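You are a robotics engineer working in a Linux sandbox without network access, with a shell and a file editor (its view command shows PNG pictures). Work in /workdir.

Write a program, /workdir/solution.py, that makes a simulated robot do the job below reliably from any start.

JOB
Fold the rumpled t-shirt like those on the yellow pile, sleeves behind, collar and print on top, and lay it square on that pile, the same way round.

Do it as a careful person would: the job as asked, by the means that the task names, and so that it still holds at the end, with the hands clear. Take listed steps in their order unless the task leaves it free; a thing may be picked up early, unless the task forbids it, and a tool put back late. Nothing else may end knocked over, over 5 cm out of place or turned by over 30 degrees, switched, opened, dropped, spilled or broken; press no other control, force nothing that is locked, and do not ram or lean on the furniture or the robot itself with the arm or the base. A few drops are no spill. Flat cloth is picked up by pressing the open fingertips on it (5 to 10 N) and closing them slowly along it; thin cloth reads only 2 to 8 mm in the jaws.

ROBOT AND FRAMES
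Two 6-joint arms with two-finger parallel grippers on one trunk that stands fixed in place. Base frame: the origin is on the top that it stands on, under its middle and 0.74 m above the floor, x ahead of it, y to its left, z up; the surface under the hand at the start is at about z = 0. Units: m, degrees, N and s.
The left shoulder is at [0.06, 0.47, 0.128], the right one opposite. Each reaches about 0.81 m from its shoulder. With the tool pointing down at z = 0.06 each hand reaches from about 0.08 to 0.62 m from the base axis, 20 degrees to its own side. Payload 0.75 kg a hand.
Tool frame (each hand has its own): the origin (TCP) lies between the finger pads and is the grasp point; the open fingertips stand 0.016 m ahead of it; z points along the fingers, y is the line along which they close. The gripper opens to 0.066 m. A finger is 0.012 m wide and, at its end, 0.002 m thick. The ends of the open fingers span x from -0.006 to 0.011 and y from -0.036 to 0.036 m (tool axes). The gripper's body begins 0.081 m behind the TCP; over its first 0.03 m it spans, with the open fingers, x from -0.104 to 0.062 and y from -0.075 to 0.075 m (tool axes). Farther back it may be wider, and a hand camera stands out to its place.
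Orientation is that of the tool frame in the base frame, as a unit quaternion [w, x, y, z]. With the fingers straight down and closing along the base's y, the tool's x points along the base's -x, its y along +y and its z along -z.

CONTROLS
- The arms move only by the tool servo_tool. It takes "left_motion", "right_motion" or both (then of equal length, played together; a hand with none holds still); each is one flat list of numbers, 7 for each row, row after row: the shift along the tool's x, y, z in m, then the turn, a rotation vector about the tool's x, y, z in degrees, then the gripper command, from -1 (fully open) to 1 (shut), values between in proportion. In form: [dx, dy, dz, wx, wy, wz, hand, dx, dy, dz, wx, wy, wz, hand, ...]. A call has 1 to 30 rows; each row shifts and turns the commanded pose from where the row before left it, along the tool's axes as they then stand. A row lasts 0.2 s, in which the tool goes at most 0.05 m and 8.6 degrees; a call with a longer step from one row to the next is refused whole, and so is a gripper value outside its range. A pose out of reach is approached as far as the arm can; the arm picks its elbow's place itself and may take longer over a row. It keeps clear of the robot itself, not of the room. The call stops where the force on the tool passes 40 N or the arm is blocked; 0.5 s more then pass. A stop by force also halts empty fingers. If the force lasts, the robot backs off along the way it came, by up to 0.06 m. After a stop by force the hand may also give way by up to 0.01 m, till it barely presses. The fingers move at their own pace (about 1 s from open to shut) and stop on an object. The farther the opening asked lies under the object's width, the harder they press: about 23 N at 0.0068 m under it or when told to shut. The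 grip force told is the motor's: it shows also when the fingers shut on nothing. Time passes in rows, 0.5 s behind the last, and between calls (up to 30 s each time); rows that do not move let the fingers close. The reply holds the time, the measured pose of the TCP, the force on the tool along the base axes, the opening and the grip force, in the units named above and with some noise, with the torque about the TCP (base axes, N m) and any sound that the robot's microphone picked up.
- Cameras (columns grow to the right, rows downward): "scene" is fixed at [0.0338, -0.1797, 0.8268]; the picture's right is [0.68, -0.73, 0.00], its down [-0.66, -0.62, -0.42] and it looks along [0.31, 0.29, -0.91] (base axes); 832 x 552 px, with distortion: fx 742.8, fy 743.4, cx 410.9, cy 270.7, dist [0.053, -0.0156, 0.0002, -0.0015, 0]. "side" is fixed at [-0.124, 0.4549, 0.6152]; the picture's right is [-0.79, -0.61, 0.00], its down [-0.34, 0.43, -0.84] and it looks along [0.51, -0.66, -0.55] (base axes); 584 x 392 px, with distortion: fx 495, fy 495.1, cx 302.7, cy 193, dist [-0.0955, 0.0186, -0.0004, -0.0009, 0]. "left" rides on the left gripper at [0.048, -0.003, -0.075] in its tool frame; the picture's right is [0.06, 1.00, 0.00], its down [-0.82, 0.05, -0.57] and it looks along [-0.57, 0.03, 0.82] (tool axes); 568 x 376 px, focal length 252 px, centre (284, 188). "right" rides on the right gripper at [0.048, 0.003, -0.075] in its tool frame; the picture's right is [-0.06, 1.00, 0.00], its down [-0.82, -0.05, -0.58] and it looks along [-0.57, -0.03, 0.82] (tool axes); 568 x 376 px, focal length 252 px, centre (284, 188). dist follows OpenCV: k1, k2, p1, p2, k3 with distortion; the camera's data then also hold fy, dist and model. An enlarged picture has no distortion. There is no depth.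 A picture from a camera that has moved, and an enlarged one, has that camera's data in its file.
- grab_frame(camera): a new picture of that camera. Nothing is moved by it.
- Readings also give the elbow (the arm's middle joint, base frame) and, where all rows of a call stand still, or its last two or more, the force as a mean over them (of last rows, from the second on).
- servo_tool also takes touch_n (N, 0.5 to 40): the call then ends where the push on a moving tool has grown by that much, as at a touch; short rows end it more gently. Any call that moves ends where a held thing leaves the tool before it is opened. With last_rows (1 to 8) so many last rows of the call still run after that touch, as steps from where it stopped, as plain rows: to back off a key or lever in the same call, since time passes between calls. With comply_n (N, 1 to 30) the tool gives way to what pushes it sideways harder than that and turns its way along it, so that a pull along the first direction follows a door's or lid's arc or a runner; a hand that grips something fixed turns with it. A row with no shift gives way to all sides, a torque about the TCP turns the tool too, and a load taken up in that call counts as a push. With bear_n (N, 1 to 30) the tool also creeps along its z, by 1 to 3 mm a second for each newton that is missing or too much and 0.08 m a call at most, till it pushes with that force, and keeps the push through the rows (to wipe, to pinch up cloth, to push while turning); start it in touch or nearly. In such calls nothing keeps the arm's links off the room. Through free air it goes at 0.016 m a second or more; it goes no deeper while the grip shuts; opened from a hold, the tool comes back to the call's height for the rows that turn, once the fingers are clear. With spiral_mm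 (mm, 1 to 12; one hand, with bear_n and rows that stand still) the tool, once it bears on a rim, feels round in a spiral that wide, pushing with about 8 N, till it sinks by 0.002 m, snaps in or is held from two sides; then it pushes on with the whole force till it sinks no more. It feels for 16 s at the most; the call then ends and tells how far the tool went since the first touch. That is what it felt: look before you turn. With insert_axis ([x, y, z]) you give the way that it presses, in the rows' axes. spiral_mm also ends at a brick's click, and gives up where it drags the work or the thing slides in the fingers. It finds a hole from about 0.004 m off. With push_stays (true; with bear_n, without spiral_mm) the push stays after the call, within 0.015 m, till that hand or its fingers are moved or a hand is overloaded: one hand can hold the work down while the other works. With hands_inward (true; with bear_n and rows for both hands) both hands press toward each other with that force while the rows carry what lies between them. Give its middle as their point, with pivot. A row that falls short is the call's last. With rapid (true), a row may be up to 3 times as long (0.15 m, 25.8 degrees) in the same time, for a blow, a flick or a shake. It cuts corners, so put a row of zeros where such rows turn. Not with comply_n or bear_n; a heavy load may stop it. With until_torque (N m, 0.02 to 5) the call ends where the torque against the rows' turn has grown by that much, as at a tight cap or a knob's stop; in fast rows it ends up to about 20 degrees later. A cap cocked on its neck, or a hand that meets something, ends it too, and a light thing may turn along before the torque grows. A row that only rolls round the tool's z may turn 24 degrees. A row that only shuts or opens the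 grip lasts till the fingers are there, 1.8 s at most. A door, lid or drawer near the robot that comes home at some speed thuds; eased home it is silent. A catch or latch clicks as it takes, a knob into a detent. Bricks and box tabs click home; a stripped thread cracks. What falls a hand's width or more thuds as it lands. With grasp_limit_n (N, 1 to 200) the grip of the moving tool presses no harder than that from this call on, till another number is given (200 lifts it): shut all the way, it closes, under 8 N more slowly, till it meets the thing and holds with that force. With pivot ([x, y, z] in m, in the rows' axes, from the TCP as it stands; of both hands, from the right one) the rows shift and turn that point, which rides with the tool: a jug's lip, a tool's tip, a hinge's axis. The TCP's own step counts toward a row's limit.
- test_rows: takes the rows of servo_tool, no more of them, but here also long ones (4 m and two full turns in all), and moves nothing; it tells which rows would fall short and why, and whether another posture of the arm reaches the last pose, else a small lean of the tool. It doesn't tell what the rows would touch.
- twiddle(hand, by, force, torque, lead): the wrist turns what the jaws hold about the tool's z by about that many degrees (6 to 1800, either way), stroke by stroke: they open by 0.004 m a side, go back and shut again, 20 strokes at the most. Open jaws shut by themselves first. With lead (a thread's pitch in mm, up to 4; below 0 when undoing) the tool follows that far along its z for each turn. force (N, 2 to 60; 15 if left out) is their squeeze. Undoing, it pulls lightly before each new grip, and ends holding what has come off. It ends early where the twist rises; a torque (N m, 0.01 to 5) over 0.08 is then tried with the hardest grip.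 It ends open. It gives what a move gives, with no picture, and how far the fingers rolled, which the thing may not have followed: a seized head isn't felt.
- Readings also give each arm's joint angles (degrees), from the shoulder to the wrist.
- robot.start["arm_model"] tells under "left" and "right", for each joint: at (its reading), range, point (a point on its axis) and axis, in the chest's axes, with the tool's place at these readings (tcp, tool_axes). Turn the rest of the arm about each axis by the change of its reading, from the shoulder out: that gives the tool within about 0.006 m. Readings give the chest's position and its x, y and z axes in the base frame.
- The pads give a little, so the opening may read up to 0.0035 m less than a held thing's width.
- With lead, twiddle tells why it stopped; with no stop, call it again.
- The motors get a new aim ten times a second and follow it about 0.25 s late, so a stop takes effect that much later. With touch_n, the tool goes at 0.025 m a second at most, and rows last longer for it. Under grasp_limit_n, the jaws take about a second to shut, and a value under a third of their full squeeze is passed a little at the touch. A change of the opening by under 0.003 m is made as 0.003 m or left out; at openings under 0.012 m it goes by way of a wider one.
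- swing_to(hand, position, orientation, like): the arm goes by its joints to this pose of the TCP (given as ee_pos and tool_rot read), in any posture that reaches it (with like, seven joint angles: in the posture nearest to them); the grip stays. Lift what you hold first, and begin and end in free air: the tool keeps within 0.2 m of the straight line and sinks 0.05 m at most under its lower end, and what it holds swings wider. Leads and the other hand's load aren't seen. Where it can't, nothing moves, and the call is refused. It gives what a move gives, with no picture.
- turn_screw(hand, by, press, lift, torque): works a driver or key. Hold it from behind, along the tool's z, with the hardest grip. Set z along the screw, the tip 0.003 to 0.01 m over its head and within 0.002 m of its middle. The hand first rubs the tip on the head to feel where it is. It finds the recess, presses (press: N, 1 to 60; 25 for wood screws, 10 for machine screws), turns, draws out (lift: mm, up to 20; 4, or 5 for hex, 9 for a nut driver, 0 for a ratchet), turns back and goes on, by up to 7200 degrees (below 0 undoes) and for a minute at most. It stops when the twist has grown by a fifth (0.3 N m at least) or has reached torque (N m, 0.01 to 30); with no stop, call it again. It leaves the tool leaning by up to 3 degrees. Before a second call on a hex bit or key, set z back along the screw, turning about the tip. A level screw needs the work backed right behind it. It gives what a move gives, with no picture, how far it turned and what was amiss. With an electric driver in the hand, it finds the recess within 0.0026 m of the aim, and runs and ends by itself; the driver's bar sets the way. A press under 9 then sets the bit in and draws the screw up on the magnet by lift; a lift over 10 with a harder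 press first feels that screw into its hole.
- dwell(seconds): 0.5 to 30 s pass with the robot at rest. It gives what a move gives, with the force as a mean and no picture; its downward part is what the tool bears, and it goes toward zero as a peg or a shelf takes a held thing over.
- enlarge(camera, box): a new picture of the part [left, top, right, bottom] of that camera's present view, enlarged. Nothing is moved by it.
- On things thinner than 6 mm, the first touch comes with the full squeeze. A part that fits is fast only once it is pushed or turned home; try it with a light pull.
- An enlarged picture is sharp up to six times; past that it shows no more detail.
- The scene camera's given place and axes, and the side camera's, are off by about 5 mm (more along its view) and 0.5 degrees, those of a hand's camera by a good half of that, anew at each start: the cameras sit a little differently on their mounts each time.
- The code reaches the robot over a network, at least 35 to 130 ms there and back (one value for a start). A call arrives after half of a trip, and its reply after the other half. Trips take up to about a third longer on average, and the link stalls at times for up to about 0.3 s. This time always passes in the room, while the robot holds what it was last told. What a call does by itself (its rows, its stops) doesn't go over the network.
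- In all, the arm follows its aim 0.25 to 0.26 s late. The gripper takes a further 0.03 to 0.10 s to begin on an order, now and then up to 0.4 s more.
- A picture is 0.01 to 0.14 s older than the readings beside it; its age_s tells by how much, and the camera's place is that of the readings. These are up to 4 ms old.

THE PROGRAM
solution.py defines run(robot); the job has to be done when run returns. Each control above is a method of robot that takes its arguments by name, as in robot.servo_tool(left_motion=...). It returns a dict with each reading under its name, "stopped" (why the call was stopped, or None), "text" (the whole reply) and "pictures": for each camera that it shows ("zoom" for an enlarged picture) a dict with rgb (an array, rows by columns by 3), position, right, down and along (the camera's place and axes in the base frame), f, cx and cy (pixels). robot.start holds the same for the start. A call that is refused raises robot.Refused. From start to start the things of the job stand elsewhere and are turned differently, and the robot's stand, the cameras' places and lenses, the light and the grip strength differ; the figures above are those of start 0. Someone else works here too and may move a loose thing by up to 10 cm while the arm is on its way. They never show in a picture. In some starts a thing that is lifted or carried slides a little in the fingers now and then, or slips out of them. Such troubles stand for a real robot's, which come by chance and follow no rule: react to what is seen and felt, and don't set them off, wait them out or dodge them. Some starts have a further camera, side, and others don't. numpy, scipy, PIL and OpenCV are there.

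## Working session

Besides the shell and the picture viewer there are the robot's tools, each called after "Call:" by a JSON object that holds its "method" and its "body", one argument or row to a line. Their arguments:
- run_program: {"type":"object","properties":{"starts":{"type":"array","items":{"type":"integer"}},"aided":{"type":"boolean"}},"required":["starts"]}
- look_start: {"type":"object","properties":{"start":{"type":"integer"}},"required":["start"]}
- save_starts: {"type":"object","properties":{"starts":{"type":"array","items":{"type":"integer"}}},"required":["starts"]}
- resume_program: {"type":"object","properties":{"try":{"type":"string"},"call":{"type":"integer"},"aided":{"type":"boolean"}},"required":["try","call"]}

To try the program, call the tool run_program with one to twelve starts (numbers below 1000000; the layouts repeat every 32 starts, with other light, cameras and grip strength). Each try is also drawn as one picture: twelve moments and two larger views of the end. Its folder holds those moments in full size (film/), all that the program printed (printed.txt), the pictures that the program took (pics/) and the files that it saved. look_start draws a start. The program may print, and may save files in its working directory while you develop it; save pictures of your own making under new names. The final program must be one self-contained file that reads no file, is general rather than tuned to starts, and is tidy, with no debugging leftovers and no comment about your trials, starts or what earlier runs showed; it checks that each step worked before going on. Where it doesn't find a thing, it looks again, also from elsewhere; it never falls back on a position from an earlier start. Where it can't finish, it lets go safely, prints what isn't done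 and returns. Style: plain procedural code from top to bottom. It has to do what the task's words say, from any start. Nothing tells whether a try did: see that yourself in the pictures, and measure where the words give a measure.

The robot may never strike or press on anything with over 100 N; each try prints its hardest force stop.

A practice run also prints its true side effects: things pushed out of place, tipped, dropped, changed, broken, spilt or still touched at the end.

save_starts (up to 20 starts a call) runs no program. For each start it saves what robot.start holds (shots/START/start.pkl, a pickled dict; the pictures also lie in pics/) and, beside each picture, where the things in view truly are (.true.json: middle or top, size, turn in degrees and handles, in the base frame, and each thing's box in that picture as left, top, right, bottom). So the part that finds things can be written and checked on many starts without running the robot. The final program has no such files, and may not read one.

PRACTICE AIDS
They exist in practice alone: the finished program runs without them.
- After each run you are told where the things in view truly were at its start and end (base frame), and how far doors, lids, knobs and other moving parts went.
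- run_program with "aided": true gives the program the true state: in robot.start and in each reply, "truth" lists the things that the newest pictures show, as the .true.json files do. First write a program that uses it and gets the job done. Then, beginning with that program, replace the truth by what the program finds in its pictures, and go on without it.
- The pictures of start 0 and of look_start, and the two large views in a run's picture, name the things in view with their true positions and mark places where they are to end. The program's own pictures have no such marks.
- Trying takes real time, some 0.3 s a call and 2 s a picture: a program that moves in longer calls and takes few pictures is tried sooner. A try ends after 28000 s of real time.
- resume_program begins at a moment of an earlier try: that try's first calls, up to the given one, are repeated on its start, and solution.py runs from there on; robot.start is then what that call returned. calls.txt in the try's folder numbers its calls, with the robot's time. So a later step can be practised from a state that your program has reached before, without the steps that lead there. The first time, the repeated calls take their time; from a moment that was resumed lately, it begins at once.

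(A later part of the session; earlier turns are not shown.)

Call:
{"method": "run_program", "body": {
  "starts": [1,3,7,14,22,27,30,41,45],
  "aided": true
}}

```text
start 1: the program crashed; ended at 148 s after 96 calls; force stops 0; side effects: none; picture: runs/023_start1/film.png
truly, at the start (base frame, m): yellow t-shirt middle [0.313, 0.096, 0.023], its own corners (two of the hem, then the upper outer ends) [[0.404, 0.09, 0.002], [0.353, 0.166, 0.015], [0.285, 0.197, 0.011], [0.318, -0.011, 0.001]], the middle of its top edge [0.22, 0.159, 0.015], 24% lying open; folded yellow t-shirt middle [0.303, -0.315, 0.051], turned -90.0 degrees; folded yellow t-shirt middle [0.303, -0.321, 0.03], turned -89.0 degrees; folded white t-shirt middle [0.323, 0.507, 0.071], turned -91.0 degrees; folded yellow t-shirt middle [0.308, -0.316, 0.01], turned -91.0 degrees; folded white t-shirt middle [0.324, 0.504, 0.05], turned -90.0 degrees; folded white t-shirt middle [0.322, 0.499, 0.03], turned -89.0 degrees; folded white t-shirt middle [0.328, 0.505, 0.01], turned -91.0 degrees
truly, at the end (base frame, m): yellow t-shirt middle [0.247, 0.059, 0.014], its own corners (two of the hem, then the upper outer ends) [[0.327, 0.138, 0.03], [0.284, -0.066, 0.018], [0.191, -0.098, 0.014], [0.305, 0.171, 0.004]], the middle of its top edge [0.183, 0.068, 0.005], 32% lying open; folded white t-shirt middle [0.323, 0.507, 0.071], turned -91.0 degrees; folded white t-shirt middle [0.324, 0.504, 0.05], turned -90.0 degrees; folded yellow t-shirt middle [0.303, -0.315, 0.051], turned -90.0 degrees; folded white t-shirt middle [0.322, 0.499, 0.03], turned -89.0 degrees; folded yellow t-shirt middle [0.303, -0.321, 0.03], turned -89.0 degrees; folded white t-shirt middle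 [0.328, 0.505, 0.01], turned -91.0 degrees; folded yellow t-shirt middle [0.308, -0.316, 0.01], turned -91.0 degrees; caddy cross wall middle [0.455, -0.713, 0.037], turned 0.0 degrees; marker plate middle [0.335, -0.74, 0.008], turned -90.0 degrees; caddy cross wall middle [0.455, -0.751, 0.037], turned 0.0 degrees; pink memo block middle [0.245, -0.78, 0.039], turned -90.0 degrees; cross wall holder middle [0.455, -0.77, 0.008], turned -90.0 degrees
Traceback (most recent call last):
  File "solution.py", line 821, in run
    view, body = fold_sides(bot, view, body)
                 ~~~~~~~~~~^^^^^^^^^^^^^^^^^
  File "solution.py", line 698, in fold_sides
    dev_log("strip", *[[side[np.abs(up - u) < 0.005].max(), side[np.abs(up - u) < 0.005].min()] for u in (0.02, 0.1, 0.2, 0.3)], up.min(), up.max())  #D
                        ~~~~~~~~~~~~~~~~~~~~~~~~~~~~~~~~^^
ValueError: zero-size array to reduction operation maximum which has no identity

start 3: the program crashed; ended at 137 s after 85 calls; force stops 0; side effects: none; picture: runs/023_start3/film.png
truly, at the start (base frame, m): yellow t-shirt middle [0.351, 0.094, 0.023], its own corners (two of the hem, then the upper outer ends) [[0.442, 0.082, 0.002], [0.396, 0.161, 0.015], [0.329, 0.196, 0.011], [0.35, -0.014, 0.001]], the middle of its top edge [0.262, 0.162, 0.015], 24% lying open; folded yellow t-shirt middle [0.303, -0.315, 0.051], turned -90.0 degrees; folded yellow t-shirt middle [0.303, -0.321, 0.03], turned -89.0 degrees; folded yellow t-shirt middle [0.308, -0.316, 0.01], turned -91.0 degrees; folded white t-shirt middle [0.323, 0.507, 0.071], turned -91.0 degrees; folded white t-shirt middle [0.324, 0.504, 0.05], turned -90.0 degrees; folded white t-shirt middle [0.322, 0.499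, 0.03], turned -89.0 degrees; folded white t-shirt middle [0.328, 0.505, 0.01], turned -91.0 degrees
truly, at the end (base frame, m): yellow t-shirt middle [0.33, 0.1, 0.009], its own corners (two of the hem, then the upper outer ends) [[0.5, 0.171, 0.013], [0.503, 0.119, 0.017], [0.252, 0.122, 0.026], [0.283, 0.089, 0.021]], the middle of its top edge [0.186, 0.054, 0.007], 51% lying open; folded white t-shirt middle [0.323, 0.507, 0.071], turned -91.0 degrees; folded white t-shirt middle [0.324, 0.504, 0.05], turned -90.0 degrees; folded yellow t-shirt middle [0.303, -0.315, 0.051], turned -90.0 degrees; folded white t-shirt middle [0.322, 0.499, 0.03], turned -89.0 degrees; folded yellow t-shirt middle [0.303, -0.321, 0.03], turned -89.0 degrees; folded white t-shirt middle [0.328, 0.505, 0.01], turned -91.0 degrees; folded yellow t-shirt middle [0.308, -0.316, 0.01], turned -91.0 degrees; caddy cross wall middle [0.455, -0.713, 0.037], turned 0.0 degrees; marker plate middle [0.335, -0.74, 0.008], turned -90.0 degrees; caddy cross wall middle [0.455, -0.751, 0.037], turned 0.0 degrees; cross wall holder middle [0.455, -0.77, 0.008], turned -90.0 degrees
Traceback (most recent call last):
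  File "solution.py", line 822, in run
    fold_in_half(bot, view, body)
    ~~~~~~~~~~~~^^^^^^^^^^^^^^^^^
  File "solution.py", line 714, in fold_in_half
    grips[hand] = (point, level_tool(hand, point, yaw, 22))
                          ~~~~~~~~~~^^^^^^^^^^^^^^^^^^^^^^
  File "solution.py", line 92, in level_tool
    raise Setback(f"the cloth lies out of the {hand} hand's reach")
<run_path>.Setback: the cloth lies out of the right hand's reach

start 7: the program crashed; ended at 144 s after 91 calls; force stops 0; side effects: gift tee is still touched; picture: runs/023_start7/film.png
truly, at the start (base frame, m): yellow t-shirt middle [0.313, 0.035, 0.023], its own corners (two of the hem, then the upper outer ends) [[0.403, 0.046, 0.002], [0.339, 0.111, 0.015], [0.266, 0.128, 0.011], [0.338, -0.07, 0.001]], the middle of its top edge [0.21, 0.079, 0.015], 24% lying open; folded white t-shirt middle [0.273, 0.507, 0.071], turned -91.0 degrees; folded yellow t-shirt middle [0.253, -0.315, 0.051], turned -90.0 degrees; folded white t-shirt middle [0.274, 0.504, 0.05], turned -90.0 degrees; folded yellow t-shirt middle [0.253, -0.321, 0.03], turned -89.0 degrees; folded white t-shirt middle [0.272, 0.499, 0.03], turned -89.0 degrees; folded yellow t-shirt middle [0.258, -0.316, 0.01], turned -91.0 degrees; caddy cross wall middle [0.405, -0.713, 0.037], turned 0.0 degrees; folded white t-shirt middle [0.278, 0.505, 0.01], turned -91.0 degrees; caddy cross wall middle [0.405, -0.751, 0.037], turned 0.0 degrees; marker plate middle [0.285, -0.74, 0.008], turned -90.0 degrees; cross wall holder middle [0.405, -0.77, 0.008], turned -90.0 degrees; pink memo block middle [0.195, -0.78, 0.039], turned -90.0 degrees
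truly, at the end (base frame, m): yellow t-shirt middle [0.263, 0.092, 0.027], its own corners (two of the hem, then the upper outer ends) [[0.199, 0.12, 0.11], [0.216, 0.043, 0.065], [0.266, 0.093, 0.022], [0.293, 0.094, 0.009]], the middle of its top edge [0.211, 0.061, 0.015], 26% lying open; folded yellow t-shirt middle [0.253, -0.315, 0.051], turned -90.0 degrees; folded yellow t-shirt middle [0.258, -0.316, 0.01], turned -91.0 degrees; folded yellow t-shirt middle [0.253, -0.321, 0.03], turned -89.0 degrees; folded white t-shirt middle [0.272, 0.499, 0.03], turned -89.0 degrees; folded white t-shirt middle [0.273, 0.507, 0.071], turned -91.0 degrees; folded white t-shirt middle [0.274, 0.504, 0.05], turned -90.0 degrees; folded white t-shirt middle [0.278, 0.505, 0.01], turned -91.0 degrees
Traceback (most recent call last):
  File "solution.py", line 822, in run
    fold_in_half(bot, view, body)
    ~~~~~~~~~~~~^^^^^^^^^^^^^^^^^
  File "solution.py", line 717, in fold_in_half
    fold_over(bot, ends, 0.12, end_z=0.04, steps=14)
    ~~~~~~~~~^^^^^^^^^^^^^^^^^^^^^^^^^^^^^^^^^^^^^^^
  File "solution.py", line 204, in fold_over
    carry(bot, *stations, stride=0.03)
    ~~~~~^^^^^^^^^^^^^^^^^^^^^^^^^^^^^
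  File "solution.py", line 187, in carry
    move(bot, *stations, stride=stride)
    ~~~~^^^^^^^^^^^^^^^^^^^^^^^^^^^^^^^
  File "solution.py", line 168, in move
    play(bot, {hand: [row[hand] for row in rows] for hand in hands})
    ~~~~^^^^^^^^^^^^^^^^^^^^^^^^^^^^^^^^^^^^^^^^^^^^^^^^^^^^^^^^^^^^
  File "solution.py", line 134, in play
    raise Setback(f"a move ended early ({reply['stopped'] or 'out of reach'})")
<run_path>.Setback: a move ended early (out of reach)

start 14: the program crashed; ended at 181 s after 111 calls; force stops 0; side effects: gift tee is still touched; picture: runs/023_start14/film.png
truly, at the start (base frame, m): yellow t-shirt middle [0.321, 0.13, 0.023], its own corners (two of the hem, then the upper outer ends) [[0.412, 0.133, 0.002], [0.353, 0.204, 0.015], [0.282, 0.227, 0.011], [0.336, 0.024, 0.001]], the middle of its top edge [0.221, 0.183, 0.015], 24% lying open; folded white t-shirt middle [0.323, 0.507, 0.071], turned -91.0 degrees; folded white t-shirt middle [0.324, 0.504, 0.05], turned -90.0 degrees; folded white t-shirt middle [0.322, 0.499, 0.03], turned -89.0 degrees; folded white t-shirt middle [0.328, 0.505, 0.01], turned -91.0 degrees; folded yellow t-shirt middle [0.303, -0.315, 0.051], turned -90.0 degrees; folded yellow t-shirt middle [0.303, -0.321, 0.03], turned -89.0 degrees; folded yellow t-shirt middle [0.308, -0.316, 0.01], turned -91.0 degrees
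truly, at the end (base frame, m): yellow t-shirt middle [0.272, 0.057, 0.028], its own corners (two of the hem, then the upper outer ends) [[0.223, 0.082, 0.095], [0.233, -0.003, 0.091], [0.279, 0.065, 0.018], [0.291, 0.107, 0.005]], the middle of its top edge [0.184, 0.021, 0.005], 29% lying open; folded yellow t-shirt middle [0.303, -0.315, 0.051], turned -90.0 degrees; folded yellow t-shirt middle [0.303, -0.321, 0.03], turned -89.0 degrees; folded yellow t-shirt middle [0.308, -0.316, 0.01], turned -91.0 degrees; folded white t-shirt middle [0.322, 0.499, 0.03], turned -89.0 degrees; folded white t-shirt middle [0.323, 0.507, 0.071], turned -91.0 degrees; folded white t-shirt middle [0.324, 0.504, 0.05], turned -90.0 degrees; folded white t-shirt middle [0.328, 0.505, 0.01], turned -91.0 degrees
Traceback (most recent call last):
  File "solution.py", line 822, in run
    fold_in_half(bot, view, body)
    ~~~~~~~~~~~~^^^^^^^^^^^^^^^^^
  File "solution.py", line 717, in fold_in_half
    fold_over(bot, ends, 0.12, end_z=0.04, steps=14)
    ~~~~~~~~~^^^^^^^^^^^^^^^^^^^^^^^^^^^^^^^^^^^^^^^
  File "solution.py", line 204, in fold_over
    carry(bot, *stations, stride=0.03)
    ~~~~~^^^^^^^^^^^^^^^^^^^^^^^^^^^^^
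  File "solution.py", line 187, in carry
    move(bot, *stations, stride=stride)
    ~~~~^^^^^^^^^^^^^^^^^^^^^^^^^^^^^^^
  File "solution.py", line 168, in move
    play(bot, {hand: [row[hand] for row in rows] for hand in hands})
    ~~~~^^^^^^^^^^^^^^^^^^^^^^^^^^^^^^^^^^^^^^^^^^^^^^^^^^^^^^^^^^^^
  File "solution.py", line 134, in play
    raise Setback(f"a move ended early ({reply['stopped'] or 'out of reach'})")
<run_path>.Setback: a move ended early (out of reach)

start 22: the program crashed; ended at 139 s after 86 calls; force stops 0; side effects: none; picture: runs/023_start22/film.png
truly, at the start (base frame, m): yellow t-shirt middle [0.291, 0.158, 0.023], its own corners (two of the hem, then the upper outer ends) [[0.364, 0.212, 0.002], [0.276, 0.238, 0.015], [0.204, 0.217, 0.011], [0.364, 0.079, 0.001]], the middle of its top edge [0.179, 0.146, 0.015], 24% lying open; caddy cross wall middle [0.405, -0.663, 0.037], turned 0.0 degrees; caddy cross wall middle [0.405, -0.701, 0.037], turned 0.0 degrees; folded yellow t-shirt middle [0.253, -0.265, 0.051], turned -90.0 degrees; folded yellow t-shirt middle [0.253, -0.271, 0.03], turned -89.0 degrees; folded yellow t-shirt middle [0.258, -0.266, 0.01], turned -91.0 degrees; marker plate middle [0.285, -0.69, 0.008], turned -90.0 degrees; cross wall holder middle [0.405, -0.72, 0.008], turned -90.0 degrees; folded white t-shirt middle [0.273, 0.557, 0.071], turned -91.0 degrees; folded white t-shirt middle [0.274, 0.554, 0.05], turned -90.0 degrees; folded white t-shirt middle [0.272, 0.549, 0.03], turned -89.0 degrees; folded white t-shirt middle [0.278, 0.555, 0.01], turned -91.0 degrees
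truly, at the end (base frame, m): yellow t-shirt middle [0.343, 0.117, 0.008], its own corners (two of the hem, then the upper outer ends) [[0.521, 0.263, 0.002], [0.529, 0.109, 0.011], [0.278, 0.112, 0.022], [0.303, 0.082, 0.009]], the middle of its top edge [0.181, 0.085, 0.002], 58% lying open; folded white t-shirt middle [0.273, 0.557, 0.071], turned -91.0 degrees; folded white t-shirt middle [0.274, 0.554, 0.05], turned -90.0 degrees; folded yellow t-shirt middle [0.253, -0.265, 0.051], turned -90.0 degrees; folded white t-shirt middle [0.272, 0.549, 0.03], turned -89.0 degrees; folded yellow t-shirt middle [0.253, -0.271, 0.03], turned -89.0 degrees; folded white t-shirt middle [0.278, 0.555, 0.01], turned -91.0 degrees; folded yellow t-shirt middle [0.258, -0.266, 0.01], turned -91.0 degrees; caddy cross wall middle [0.405, -0.663, 0.037], turned 0.0 degrees; caddy cross wall middle [0.405, -0.701, 0.037], turned 0.0 degrees; marker plate middle [0.285, -0.69, 0.008], turned -90.0 degrees; cross wall holder middle [0.405, -0.72, 0.008], turned -90.0 degrees
Traceback (most recent call last):
  File "solution.py", line 822, in run
    fold_in_half(bot, view, body)
    ~~~~~~~~~~~~^^^^^^^^^^^^^^^^^
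  File "solution.py", line 714, in fold_in_half
    grips[hand] = (point, level_tool(hand, point, yaw, 22))
                          ~~~~~~~~~~^^^^^^^^^^^^^^^^^^^^^^
  File "solution.py", line 92, in level_tool
    raise Setback(f"the cloth lies out of the {hand} hand's reach")
<run_path>.Setback: the cloth lies out of the right hand's reach

start 27: the program crashed; ended at 121 s after 86 calls; force stops 0; side effects: none; picture: runs/023_start27/film.png
truly, at the start (base frame, m): yellow t-shirt middle [0.272, 0.073, 0.023], its own corners (two of the hem, then the upper outer ends) [[0.358, 0.105, 0.002], [0.28, 0.153, 0.015], [0.206, 0.153, 0.011], [0.321, -0.023, 0.001]], the middle of its top edge [0.161, 0.092, 0.015], 24% lying open; caddy cross wall middle [0.405, -0.663, 0.037], turned 0.0 degrees; caddy cross wall middle [0.405, -0.701, 0.037], turned 0.0 degrees; folded yellow t-shirt middle [0.253, -0.265, 0.051], turned -90.0 degrees; folded yellow t-shirt middle [0.253, -0.271, 0.03], turned -89.0 degrees; folded yellow t-shirt middle [0.258, -0.266, 0.01], turned -91.0 degrees; marker plate middle [0.285, -0.69, 0.008], turned -90.0 degrees; cross wall holder middle [0.405, -0.72, 0.008], turned -90.0 degrees; pink memo block middle [0.195, -0.73, 0.039], turned -90.0 degrees; folded white t-shirt middle [0.273, 0.557, 0.071], turned -91.0 degrees; folded white t-shirt middle [0.274, 0.554, 0.05], turned -90.0 degrees; folded white t-shirt middle [0.272, 0.549, 0.03], turned -89.0 degrees; folded white t-shirt middle [0.278, 0.555, 0.01], turned -91.0 degrees
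truly, at the end (base frame, m): yellow t-shirt middle [0.316, 0.148, 0.01], its own corners (two of the hem, then the upper outer ends) [[0.488, 0.181, 0.016], [0.483, 0.157, 0.011], [0.251, 0.144, 0.021], [0.278, 0.133, 0.006]], the middle of its top edge [0.166, 0.114, 0.002], 51% lying open; folded white t-shirt middle [0.273, 0.557, 0.071], turned -91.0 degrees; folded white t-shirt middle [0.274, 0.554, 0.05], turned -90.0 degrees; folded yellow t-shirt middle [0.253, -0.265, 0.051], turned -90.0 degrees; folded white t-shirt middle [0.272, 0.549, 0.03], turned -89.0 degrees; folded yellow t-shirt middle [0.253, -0.271, 0.03], turned -89.0 degrees; folded white t-shirt middle [0.278, 0.555, 0.01], turned -91.0 degrees; folded yellow t-shirt middle [0.258, -0.266, 0.01], turned -91.0 degrees; caddy cross wall middle [0.405, -0.663, 0.037], turned 0.0 degrees; caddy cross wall middle [0.405, -0.701, 0.037], turned 0.0 degrees; marker plate middle [0.285, -0.69, 0.008], turned -90.0 degrees; cross wall holder middle [0.405, -0.72, 0.008], turned -90.0 degrees
Traceback (most recent call last):
  File "solution.py", line 822, in run
    fold_in_half(bot, view, body)
    ~~~~~~~~~~~~^^^^^^^^^^^^^^^^^
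  File "solution.py", line 714, in fold_in_half
    grips[hand] = (point, level_tool(hand, point, yaw, 22))
                          ~~~~~~~~~~^^^^^^^^^^^^^^^^^^^^^^
  File "solution.py", line 92, in level_tool
    raise Setback(f"the cloth lies out of the {hand} hand's reach")
<run_path>.Setback: the cloth lies out of the right hand's reach

start 30: the program crashed; ended at 138 s after 87 calls; force stops 0; side effects: none; picture: runs/023_start30/film.png
truly, at the start (base frame, m): yellow t-shirt middle [0.333, 0.052, 0.023], its own corners (two of the hem, then the upper outer ends) [[0.423, 0.056, 0.002], [0.365, 0.126, 0.015], [0.293, 0.149, 0.011], [0.349, -0.054, 0.001]], the middle of its top edge [0.233, 0.104, 0.015], 24% lying open; folded yellow t-shirt middle [0.303, -0.315, 0.051], turned -90.0 degrees; folded yellow t-shirt middle [0.303, -0.321, 0.03], turned -89.0 degrees; folded white t-shirt middle [0.323, 0.507, 0.071], turned -91.0 degrees; folded yellow t-shirt middle [0.308, -0.316, 0.01], turned -91.0 degrees; folded white t-shirt middle [0.324, 0.504, 0.05], turned -90.0 degrees; folded white t-shirt middle [0.322, 0.499, 0.03], turned -89.0 degrees; folded white t-shirt middle [0.328, 0.505, 0.01], turned -91.0 degrees
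truly, at the end (base frame, m): yellow t-shirt middle [0.24, 0.054, 0.015], its own corners (two of the hem, then the upper outer ends) [[0.277, 0.162, 0.021], [0.365, 0.072, 0.008], [0.184, -0.115, 0.018], [0.265, 0.228, 0.015]], the middle of its top edge [0.191, 0.021, 0.002], 37% lying open; folded white t-shirt middle [0.323, 0.507, 0.071], turned -91.0 degrees; folded white t-shirt middle [0.324, 0.504, 0.05], turned -90.0 degrees; folded yellow t-shirt middle [0.303, -0.315, 0.051], turned -90.0 degrees; folded white t-shirt middle [0.322, 0.499, 0.03], turned -89.0 degrees; folded yellow t-shirt middle [0.303, -0.321, 0.03], turned -89.0 degrees; folded white t-shirt middle [0.328, 0.505, 0.01], turned -91.0 degrees; folded yellow t-shirt middle [0.308, -0.316, 0.01], turned -91.0 degrees; caddy cross wall middle [0.455, -0.713, 0.037], turned 0.0 degrees; marker plate middle [0.335, -0.74, 0.008], turned -90.0 degrees; caddy cross wall middle [0.455, -0.751, 0.037], turned 0.0 degrees; pink memo block middle [0.245, -0.78, 0.039], turned -90.0 degrees; cross wall holder middle [0.455, -0.77, 0.008], turned -90.0 degrees
Traceback (most recent call last):
  File "solution.py", line 821, in run
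    view, body = fold_sides(bot, view, body)
                 ~~~~~~~~~~^^^^^^^^^^^^^^^^^
  File "solution.py", line 698, in fold_sides
    dev_log("strip", *[[side[np.abs(up - u) < 0.005].max(), side[np.abs(up - u) < 0.005].min()] for u in (0.02, 0.1, 0.2, 0.3)], up.min(), up.max())  #D
                        ~~~~~~~~~~~~~~~~~~~~~~~~~~~~~~~~^^
ValueError: zero-size array to reduction operation maximum which has no identity

start 41: the program crashed; ended at 148 s after 101 calls; force stops 0; side effects: gift tee is still touched; picture: runs/023_start41/film.png
truly, at the start (base frame, m): yellow t-shirt middle [0.292, 0.055, 0.023], its own corners (two of the hem, then the upper outer ends) [[0.383, 0.062, 0.002], [0.322, 0.13, 0.015], [0.25, 0.151, 0.011], [0.312, -0.05, 0.001]], the middle of its top edge [0.191, 0.104, 0.015], 24% lying open; folded white t-shirt middle [0.323, 0.457, 0.071], turned -91.0 degrees; folded white t-shirt middle [0.323, 0.454, 0.05], turned -90.0 degrees; folded white t-shirt middle [0.322, 0.449, 0.03], turned -89.0 degrees; folded yellow t-shirt middle [0.303, -0.365, 0.051], turned -90.0 degrees; folded white t-shirt middle [0.327, 0.456, 0.01], turned -91.0 degrees; folded yellow t-shirt middle [0.303, -0.371, 0.03], turned -89.0 degrees; folded yellow t-shirt middle [0.308, -0.365, 0.01], turned -91.0 degrees
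truly, at the end (base frame, m): yellow t-shirt middle [0.284, 0.048, 0.02], its own corners (two of the hem, then the upper outer ends) [[0.233, 0.075, 0.064], [0.213, -0.016, 0.046], [0.285, 0.062, 0.02], [0.317, 0.075, 0.006]], the middle of its top edge [0.181, 0.021, 0.003], 31% lying open; folded yellow t-shirt middle [0.303, -0.365, 0.051], turned -90.0 degrees; folded yellow t-shirt middle [0.308, -0.365, 0.01], turned -91.0 degrees; folded yellow t-shirt middle [0.303, -0.371, 0.03], turned -89.0 degrees; folded white t-shirt middle [0.322, 0.449, 0.03], turned -89.0 degrees; folded white t-shirt middle [0.323, 0.454, 0.05], turned -90.0 degrees; folded white t-shirt middle [0.323, 0.457, 0.071], turned -91.0 degrees; folded white t-shirt middle [0.327, 0.456, 0.01], turned -91.0 degrees
Traceback (most recent call last):
  File "solution.py", line 822, in run
    fold_in_half(bot, view, body)
    ~~~~~~~~~~~~^^^^^^^^^^^^^^^^^
  File "solution.py", line 717, in fold_in_half
    fold_over(bot, ends, 0.12, end_z=0.04, steps=14)
    ~~~~~~~~~^^^^^^^^^^^^^^^^^^^^^^^^^^^^^^^^^^^^^^^
  File "solution.py", line 204, in fold_over
    carry(bot, *stations, stride=0.03)
    ~~~~~^^^^^^^^^^^^^^^^^^^^^^^^^^^^^
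  File "solution.py", line 187, in carry
    move(bot, *stations, stride=stride)
    ~~~~^^^^^^^^^^^^^^^^^^^^^^^^^^^^^^^
  File "solution.py", line 168, in move
    play(bot, {hand: [row[hand] for row in rows] for hand in hands})
    ~~~~^^^^^^^^^^^^^^^^^^^^^^^^^^^^^^^^^^^^^^^^^^^^^^^^^^^^^^^^^^^^
  File "solution.py", line 134, in play
    raise Setback(f"a move ended early ({reply['stopped'] or 'out of reach'})")
<run_path>.Setback: a move ended early (out of reach)

start 45: the program crashed; ended at 36 s after 25 calls; force stops 1, the hardest at 40 N; side effects: gift tee is still touched; picture: runs/023_start45/film.png
truly, at the start (base frame, m): yellow t-shirt middle [0.321, 0.117, 0.023], its own corners (two of the hem, then the upper outer ends) [[0.394, 0.172, 0.002], [0.306, 0.197, 0.015], [0.234, 0.175, 0.011], [0.394, 0.039, 0.001]], the middle of its top edge [0.209, 0.105, 0.015], 24% lying open; folded yellow t-shirt middle [0.303, -0.315, 0.051], turned -90.0 degrees; folded yellow t-shirt middle [0.303, -0.321, 0.03], turned -89.0 degrees; folded yellow t-shirt middle [0.308, -0.315, 0.01], turned -91.0 degrees; folded white t-shirt middle [0.323, 0.507, 0.071], turned -91.0 degrees; folded white t-shirt middle [0.323, 0.504, 0.05], turned -90.0 degrees; folded white t-shirt middle [0.322, 0.499, 0.03], turned -89.0 degrees; folded white t-shirt middle [0.327, 0.506, 0.01], turned -91.0 degrees
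truly, at the end (base frame, m): yellow t-shirt middle [0.335, 0.075, 0.01], its own corners (two of the hem, then the upper outer ends) [[0.479, 0.104, 0.002], [0.218, 0.146, 0.001], [0.122, 0.003, 0.001], [0.546, 0.017, 0.001]], the middle of its top edge [0.334, 0.027, 0.002], 56% lying open; folded yellow t-shirt middle [0.303, -0.315, 0.051], turned -90.0 degrees; folded yellow t-shirt middle [0.308, -0.315, 0.01], turned -91.0 degrees; folded yellow t-shirt middle [0.303, -0.321, 0.03], turned -89.0 degrees
Traceback (most recent call last):
  File "solution.py", line 818, in run
    lay_face_down(bot, 0)
    ~~~~~~~~~~~~~^^^^^^^^
  File "solution.py", line 525, in lay_face_down
    if pinch(bot, view, grips, 0.04):
       ~~~~~^^^^^^^^^^^^^^^^^^^^^^^^
  File "solution.py", line 410, in pinch
    descend(bot, {hand: grips[hand][0] + offsets[hand] for hand in grips}, 0.015, opening)
    ~~~~~~~^^^^^^^^^^^^^^^^^^^^^^^^^^^^^^^^^^^^^^^^^^^^^^^^^^^^^^^^^^^^^^^^^^^^^^^^^^^^^^^
  File "solution.py", line 386, in descend
    move(bot, station, stride=0.02)
    ~~~~^^^^^^^^^^^^^^^^^^^^^^^^^^^
  File "solution.py", line 168, in move
    play(bot, {hand: [row[hand] for row in rows] for hand in hands})
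    ~~~~^^^^^^^^^^^^^^^^^^^^^^^^^^^^^^^^^^^^^^^^^^^^^^^^^^^^^^^^^^^^
  File "solution.py", line 134, in play
    raise Setback(f"a move ended early ({reply['stopped'] or 'out of reach'})")
<run_path>.Setback: a move ended early (stopped in row 3 (left hand): the force on the tool passed its limit at 40 N (the readings are from after the stop); the commanded pose is now the measured one)
```

```bash
cd /workdir; wc -l src/*; cat src/a_base.py
```

```text
  419 src/a_base.py
   39 src/b_pile.py
  167 src/c_spread.py
   98 src/d_fold.py
   55 src/dev_hooks.py
   78 src/e_lay.py
   27 src/z_run.py
  883 total
"""Fold the rumpled t-shirt and lay it on the yellow pile.

The shirt is stretched by its cuffs and laid face down with the collar toward the robot.
Its sides are folded in and its hem is folded up to the collar. Both hands then lift it by
the corners of that fold and draw it onto the pile, which turns the print to the top.
"""
import cv2
import numpy as np
from scipy import ndimage, stats
from scipy.spatial.transform import Rotation

HANDS = ("left", "right")
SIDE = {"left": 1, "right": -1}
SHOULDER = {"left": np.array([0.06, 0.47, 0.128]), "right": np.array([0.06, -0.47, 0.128])}
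UP = np.array([0.0, 0.0, 1.0])
WRIST_TO_TCP = 0.2
WRIST_REACH = (0.575, 0.6)  # from the shoulder: at ease, at a stretch
FULL_OPENING = 0.066
TOUCH_Z = 0.02  # height of the TCP when the fingertips stand on flat cloth
CELL = 0.002  # cell size of the maps of the table
TABLE = (0.04, 0.65, -0.52, 0.40)  # x and y limits of those maps

# Measures of the shirt, flat.
CUFF_SPAN = 0.43  # between the grips when it is stretched by its cuffs
BODY_WIDTH = 0.29
LENGTH = 0.378  # from the hem to the tips of the collar
SHOULDER_POINT = (0.35, 0.085)  # on the shoulder seam: from the hem, from the middle line


class Setback(Exception):
    """A step did not work."""


# ---------------------------------------------------------------- geometry

def unit(degrees):
    return np.array([np.cos(np.radians(degrees)), np.sin(np.radians(degrees)), 0.0])


def bearing(vector):
    return np.degrees(np.arctan2(vector[1], vector[0]))


def wrap(degrees):
    return (degrees + 180) % 360 - 180


def at_height(point, z):
    return np.array([point[0], point[1], z])


def tilt(rotation, lean, toward):
    """The orientation with its fingertips swung by lean degrees toward a bearing."""
    return Rotation.from_rotvec(np.radians(lean) * unit(toward - 90)) * rotation


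def tool(yaw=0.0, lean=0.0, toward=0.0):
    """Fingers down, closing across the bearing yaw, then leaned."""
    down = Rotation.from_matrix(np.diag([-1.0, 1.0, -1.0]))
    return tilt(Rotation.from_euler("z", yaw, degrees=True) * down, lean, toward)


def in_reach(hand, point, rotation):
    """The arm is stretched to its last centimetres only once leaning the tool gains little more."""
    axis = rotation.apply(UP)
    stretch = np.interp(np.degrees(np.arccos(np.clip(-axis[2], -1, 1))), (50, 75), WRIST_REACH)
    return np.linalg.norm(point - WRIST_TO_TCP * axis - SHOULDER[hand]) <= stretch


def lean_to_reach(hand, point, rotation):
    """The orientation leaned away from the shoulder as far as the reach needs."""
    outward = bearing(point - SHOULDER[hand])
    for lean in np.arange(0, 110, 0.5):
        leaned = tilt(rotation, lean, outward)
        if in_reach(hand, point, leaned):
            return leaned
    raise Setback(f"a place is out of the {hand} hand's reach")


def level_tool(hand, point, yaw, least_lean=0):
    """An orientation that reaches a point of the table with both fingertips level."""
    point = at_height(point, 0.05)
    outward = bearing(point - SHOULDER[hand])
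    yaw = outward + np.clip(wrap(yaw - outward), -168, 168)
    toward = yaw if abs(wrap(outward - yaw)) < 90 else yaw + 180
    for swing in range(0, 90, 5):
        turn = np.clip(wrap(outward - toward), -swing, swing)
        for lean in range(least_lean, 41 if toward != yaw else 51):
            rotation = tool(yaw + turn, lean, toward + turn)
            if in_reach(hand, point, rotation):
                return rotation
    raise Setback(f"the cloth lies out of the {hand} hand's reach")


# ---------------------------------------------------------------- moving the arms

def position(bot, hand):
    return np.array(bot["reading"][hand + "_ee_pos"])


def orientation(bot, hand):
    w, x, y, z = bot["reading"][hand + "_tool_rot"]
    return Rotation.from_quat([x, y, z, w])


def holds(bot, hand):
    return bot["reading"][hand + "_finger_gap"] > 0.0007


def goal(point=None, rotation=None, opening=None):
    """An aim for one hand; what is left out stays as it is. An opening of 0 shuts it."""
    return point, rotation, opening


def play(bot, paths):
    """Sends each hand's list of aims to the robot, row by row."""
    for first in range(0, len(next(iter(paths.values()))), 30):
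        motions = {}
        for hand, path in paths.items():
            rows = []
            for point, rotation, opening in path[first:first + 30]:
                old_point, old_rotation, _ = bot["aim"][hand]
                rows += [*old_rotation.inv().apply(point - old_point),
                         *(old_rotation.inv() * rotation).as_rotvec(degrees=True),
                         1 - 2 * opening / FULL_OPENING]
                bot["aim"][hand] = (point, rotation, opening)
            motions[hand + "_motion"] = [float(value) for value in rows]
        reply = bot["reading"] = bot["robot"].servo_tool(**motions)
        dev_call(bot, reply)  #D
        astray = any(np.linalg.norm(position(bot, hand) - bot["aim"][hand][0]) > 0.04 for hand in paths)
        if reply["stopped"] or astray or "out of reach" in reply["text"]:
            for hand in paths:
                bot["aim"][hand] = (position(bot, hand), orientation(bot, hand), bot["aim"][hand][2])
            raise Setback(f"a move ended early ({reply['stopped'] or 'out of reach'})")


def between(start, end, share):
    turn = (start[1].inv() * end[1]).as_rotvec()
    return start[0] + share * (end[0] - start[0]), start[1] * Rotation.from_rotvec(share * turn), end[2]


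def divide(starts, ends, stride):
    """Equal steps, the same number for each hand, that keep to a row's limits."""
    count = 1
    for hand, end in ends.items():
        turn = np.degrees((starts[hand][1].inv() * end[1]).magnitude())
        way = np.linalg.norm(end[0] - starts[hand][0])
        count = max(count, int(np.ceil(max(way / stride, turn / 8.4) - 1e-6)))
    return [{hand: between(starts[hand], end, step / count) for hand, end in ends.items()}
            for step in range(1, count + 1)]


def move(bot, *stations, stride=0.04):
    """Goes through the stations, each a dict of goals by hand, by stride metres a row."""
    hands = [hand for hand in HANDS if any(hand in station for station in stations)]
    asked = {hand: bot["aim"][hand] for hand in hands}
    reached = dict(asked)
    rows = []
    for station in stations:
        ends = {hand: tuple(old if new is None else new for old, new in zip(asked[hand], station.get(hand, goal())))
                for hand in hands}
        for step in divide(asked, ends, stride):
            step = {hand: (point, lean_to_reach(hand, point, rotation), opening)
                    for hand, (point, rotation, opening) in step.items()}
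            rows += divide(reached, step, 0.049)
            reached = step
        asked = ends
    play(bot, {hand: [row[hand] for row in rows] for hand in hands})


def park(bot):
    """Takes both hands up and aside, out of the scene camera's view of the shirt."""
    move(bot, {hand: goal(np.array([0.33, 0.42 * SIDE[hand], 0.26]), tool(), FULL_OPENING) for hand in HANDS},
         stride=0.048)


def release(bot, hands, opening=0.03):
    """Opens the fingers a little and draws them out of the cloth."""
    back = {hand: bot["aim"][hand][0] - 0.03 * bot["aim"][hand][1].apply(UP) for hand in hands}
    move(bot, {hand: goal(opening=opening) for hand in hands}, {hand: goal(back[hand]) for hand in hands},
         stride=0.015)
    move(bot, {hand: goal(back[hand] + 0.05 * UP) for hand in hands})


def carry(bot, *stations, stride=0.04):
    """Moves with cloth in the fingers and checks that it is still there."""
    move(bot, *stations, stride=stride)
    for hand in stations[-1]:
        if not holds(bot, hand):
            raise Setback(f"the cloth slipped out of the {hand} hand")


def fold_over(bot, ends, height, end_z=0.028, steps=10):
    """Carries the cloth over an arch to each hand's end, given as (point of the map, orientation), and lets go."""
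    stations = []
    for share in np.arange(1, steps + 1) / steps:
        z = TOUCH_Z + (end_z - TOUCH_Z) * share + height * np.sin(np.pi * share)
        station = {}
        for hand, (point, rotation) in ends.items():
            place, turned, _ = between(bot["aim"][hand], (point + bot["offset"][hand], rotation, 0),
                                       (1 - np.cos(np.pi * share)) / 2)
            station[hand] = goal(at_height(place, z), turned)
        stations.append(station)
    carry(bot, *stations, stride=0.03)
    dev_rep(bot, "folded")  #D
    release(bot, ends, 0.022)


# ---------------------------------------------------------------- seeing

def picture(bot, camera):
    reply = bot["robot"].grab_frame(camera=camera)
    dev_call(bot, reply)  #D
    return reply["pictures"][camera]


def project(camera, points):
    """Pixels of points of the base frame; points behind the camera land outside the picture."""
    rays = points - np.array(camera["position"])
    depth = np.maximum(rays @ np.array(camera["along"]), 1e-4)
    x, y = rays @ np.array(camera["right"]) / depth, rays @ np.array(camera["down"]) / depth
    if camera.get("dist") is not None:
        k1, k2, p1, p2, k3 = camera["dist"]
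        r2 = np.minimum(x * x + y * y, 1.0)
        radial = 1 + k1 * r2 + k2 * r2 ** 2 + k3 * r2 ** 3
        x, y = (x * radial + 2 * p1 * x * y + p2 * (r2 + 2 * x * x),
                y * radial + p1 * (r2 + 2 * y * y) + 2 * p2 * x * y)
    pixels = np.stack([camera["cx"] + camera["f"] * x, camera["cy"] + camera.get("fy", camera["f"]) * y], -1)
    return np.clip(pixels, -1e4, 1e4).astype(np.float32)


def grid(x0, x1, y0, y1, z):
    """The points of a level map, rows along x and columns along y."""
    x, y = np.meshgrid(np.arange(x0, x1, CELL), np.arange(y0, y1, CELL), indexing="ij")
    return np.stack([x, y, np.full_like(x, z)], -1)


def top_view(camera, points):
    """The picture's colours at the points of a map, and which of them are in view."""
    pixels = project(camera, points)
    height, width = camera["rgb"].shape[:2]
    inside = (pixels >= 1).all(-1) & (pixels[..., 0] < width - 2) & (pixels[..., 1] < height - 2)
    smooth = cv2.GaussianBlur(np.ascontiguousarray(camera["rgb"]), (0, 0), 0.8)
    return cv2.remap(smooth, pixels[..., 0], pixels[..., 1], cv2.INTER_LINEAR).astype(float), inside


def hand_view(bot, hand, points):
    """A top view by a hand's camera; what lies behind the fingers counts as out of view."""
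    camera = picture(bot, hand)
    colours, inside = top_view(camera, points)
    to_tool = orientation(bot, hand).inv()
    eye = to_tool.apply(np.array(camera["position"]) - position(bot, hand))
    rays = to_tool.apply((points - np.array(camera["position"])).reshape(-1, 3)).reshape(points.shape)
    to_tips = (0.016 - eye[2]) / np.maximum(rays[..., 2], 1e-4)
    past_fingers = np.minimum(to_tips, (eye[0] + 0.012) / np.maximum(-rays[..., 0], 1e-4))
    before = eye[0] + to_tips * rays[..., 0] > 0.016
    through = np.abs(eye[1] + past_fingers * rays[..., 1]) < bot["reading"][hand + "_finger_gap"] / 2 - 0.005
    return colours, inside & (before | through)


def is_yellow(colours):
    red, green, blue = np.moveaxis(colours, -1, 0)
    return (green - blue > 0.25 * green) & (red > 0.92 * green) & (green > 0.68 * red) & (green > 25)


def is_print(colours):
    """The red and the green of the print; its blue is too like the table."""
    red, green, blue = np.moveaxis(colours, -1, 0)
    return ((red > 1.55 * green) & (red > 70)) | ((green > 1.1 * red) & (green > 1.2 * blue) & (green > 50))


def disc(radius):
    size = 2 * int(round(radius / CELL)) + 1
    return cv2.getStructuringElement(cv2.MORPH_ELLIPSE, (size, size))


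def cloth_in(colours):
    """Yellow cloth with its print."""
    yellow = cv2.morphologyEx(is_yellow(colours).astype(np.uint8), cv2.MORPH_OPEN, disc(CELL))
    ink = is_print(colours) & (cv2.dilate(yellow, disc(0.012)) > 0)
    cloth = yellow | ink.astype(np.uint8)
    near_ink = cv2.dilate(ink.astype(np.uint8), disc(0.035))
    bridged = cv2.morphologyEx(cloth, cv2.MORPH_CLOSE, disc(0.016)) & near_ink
    return ndimage.binary_fill_holes(cloth | bridged)


def patches(mask):
    """The connected parts of a mask, the largest first."""
    labels, count = ndimage.label(mask)
    sizes = np.bincount(labels.ravel())[1:]
    return [labels == index + 1 for index in np.argsort(-sizes)[:count] if sizes[index] * CELL ** 2 > 0.004]


def look(bot, level=0.005):
    """Parks the hands and maps the shirt with the scene camera."""
    park(bot)
    points = grid(*TABLE, level)
    for name in ("scene", "scene", "side"):
        if name not in bot["cameras"]:
            continue
        camera = picture(bot, name)
        colours, inside = top_view(camera, points)
        found = patches(cloth_in(colours) & inside & ~behind_pile(bot["pile"], camera, points + bot["offset"]["right"]))
        if found:
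            view = {"points": points, "colours": colours, "mask": found[0], "cloth": points[found[0]] * [1, 1, 0],
                    "camera": camera}
            dev_view(bot, view)  #D
            return view
    raise Setback("the shirt is not to be seen")


def behind_pile(pile, camera, points):
    """Which points of a map the pile covers or hides from a camera."""
    eye = np.array(camera["position"])
    hidden = np.zeros(points.shape[:2], bool)
    for z in np.linspace(0, pile["top"], 4):
        offsets = eye + (points - eye) * (eye[2] - z) / (eye[2] - points[..., 2:]) - pile["middle"]
        hidden |= ((np.abs(offsets @ unit(pile["heading"])) < pile["length"] / 2 + 0.025)
                   & (np.abs(offsets @ unit(pile["heading"] + 90)) < pile["width"] / 2 + 0.025))
    return hidden


def find_offset(bot, hand, view, point, expected, spread=0.04):
    """Where a hand's camera sees the cloth round a point of a map, as an offset from the map.

    Returns None where the two do not agree near the expected offset.
    """
    half, search = int(2 * spread / CELL), int(0.036 / CELL)
    middle = np.round((point[:2] - view["points"][0, 0, :2]) / CELL).astype(int)
    corner = view["points"][0, 0] + CELL * np.append(middle - half, 0) + expected
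    size = (2 * half + 0.5) * CELL
    points = grid(corner[0], corner[0] + size, corner[1], corner[1] + size, corner[2])
    colours, inside = hand_view(bot, hand, points)
    weights = inside * np.exp(-((points - point - expected)[..., :2] ** 2).sum(-1) / (2 * spread ** 2))
    seen = np.where(cloth_in(colours), weights, -weights) / max(weights.sum(), 1e-6)
    mapped = np.pad(view["mask"], 2 * (half + search))
    row, column = middle + half + search
    mapped = mapped[row:row + 2 * (half + search) + 1, column:column + 2 * (half + search) + 1]
    score = cv2.matchTemplate(np.where(mapped, 1, -1).astype(np.float32), seen.astype(np.float32), cv2.TM_CCORR)
    shifts = CELL * (search - np.moveaxis(np.indices(score.shape), 0, -1))
    best = np.unravel_index(np.argmax(score - 2.0 * np.linalg.norm(shifts, axis=-1)), score.shape)
    dev_match(bot, hand, colours, inside, mapped, best, score[best], shifts[best], point, expected)  #D
    if score[best] < 0.7 or np.abs(shifts[best]).max() > 0.032:
        return None
    return expected + np.append(shifts[best], 0.0)


def outline_of(view):
    contours, _ = cv2.findContours(view["mask"].astype(np.uint8), cv2.RETR_EXTERNAL, cv2.CHAIN_APPROX_NONE)
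    cells = max(contours, key=len)[:, 0]
    return view["points"][cells[:, 1], cells[:, 0]] * [1, 1, 0]


def tip(points, direction, depth=0.004):
    """The middle of the points that lie farthest toward a bearing."""
    along = points @ unit(direction)
    return points[along > along.max() - depth].mean(0)


# ---------------------------------------------------------------- pinching cloth

def hover(bot, view, grips, clearance=0.045, spread=0.04):
    """Brings the open hands over their grips, given as (point of the map, orientation), and looks again.

    Returns each hand's offset from the map there, or None if the cloth is no longer where the map has it.
    """
    above = {hand: at_height(point + bot["offset"][hand], TOUCH_Z) - clearance * rotation.apply(UP)
             for hand, (point, rotation) in grips.items()}
    move(bot, {hand: goal(above[hand] + 0.07 * UP, grips[hand][1], FULL_OPENING) for hand in grips},
         {hand: goal(above[hand]) for hand in grips}, stride=0.048)
    offsets = {hand: find_offset(bot, hand, view, grips[hand][0], bot["offset"][hand], spread) for hand in grips}
    if any(offset is None for offset in offsets.values()):
        move(bot, {hand: goal(above[hand] + 0.07 * UP) for hand in grips})
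        return None
    return offsets


def descend(bot, points, z, opening):
    """Lowers the hands onto points, allowing for how far they trail their aims."""
    move(bot, {hand: goal(opening=opening) for hand in points})
    station = {}
    for hand, point in points.items():
        trailing = np.clip(position(bot, hand) - bot["aim"][hand][0], -0.01, 0.01)
        overshoot = 0.002 * unit(bearing(point - SHOULDER[hand]))
        station[hand] = goal(at_height(point - 0.7 * trailing - overshoot, z))
    move(bot, station, stride=0.02)


def press(bot, hands, force=10.0):
    """Lowers the hands in small steps till the fingertips bear on the table."""
    for _ in range(4):
        station = {}
        for hand in hands:
            missing = force - bot["reading"][hand + "_wrist_force"][2]
            if missing > 1.5 and position(bot, hand)[2] - bot["aim"][hand][0][2] < 0.022:
                station[hand] = goal(bot["aim"][hand][0] - min(0.003 + missing / 1000, 0.01) * UP)
        if not station:
            return
        move(bot, station)


def pinch(bot, view, grips, opening, clearance=0.045):
    """Pinches the cloth at the grips and tells whether all hands have it; if not, they are free again."""
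    offsets = hover(bot, view, grips, clearance)
    if offsets is None:
        return False
    for hand, offset in offsets.items():
        bot["looks"][hand] += 1
        bot["offset"][hand] += (offset - bot["offset"][hand]) / min(bot["looks"][hand], 2)
    descend(bot, {hand: grips[hand][0] + offsets[hand] for hand in grips}, 0.015, opening)
    press(bot, grips)
    move(bot, {hand: goal(opening=0.0) for hand in grips})
    dev_pinch(bot, {hand: grips[hand][0] + offsets[hand] for hand in grips})  #D
    if all(holds(bot, hand) for hand in grips):
        return True
    release(bot, grips, opening)
    return False
```

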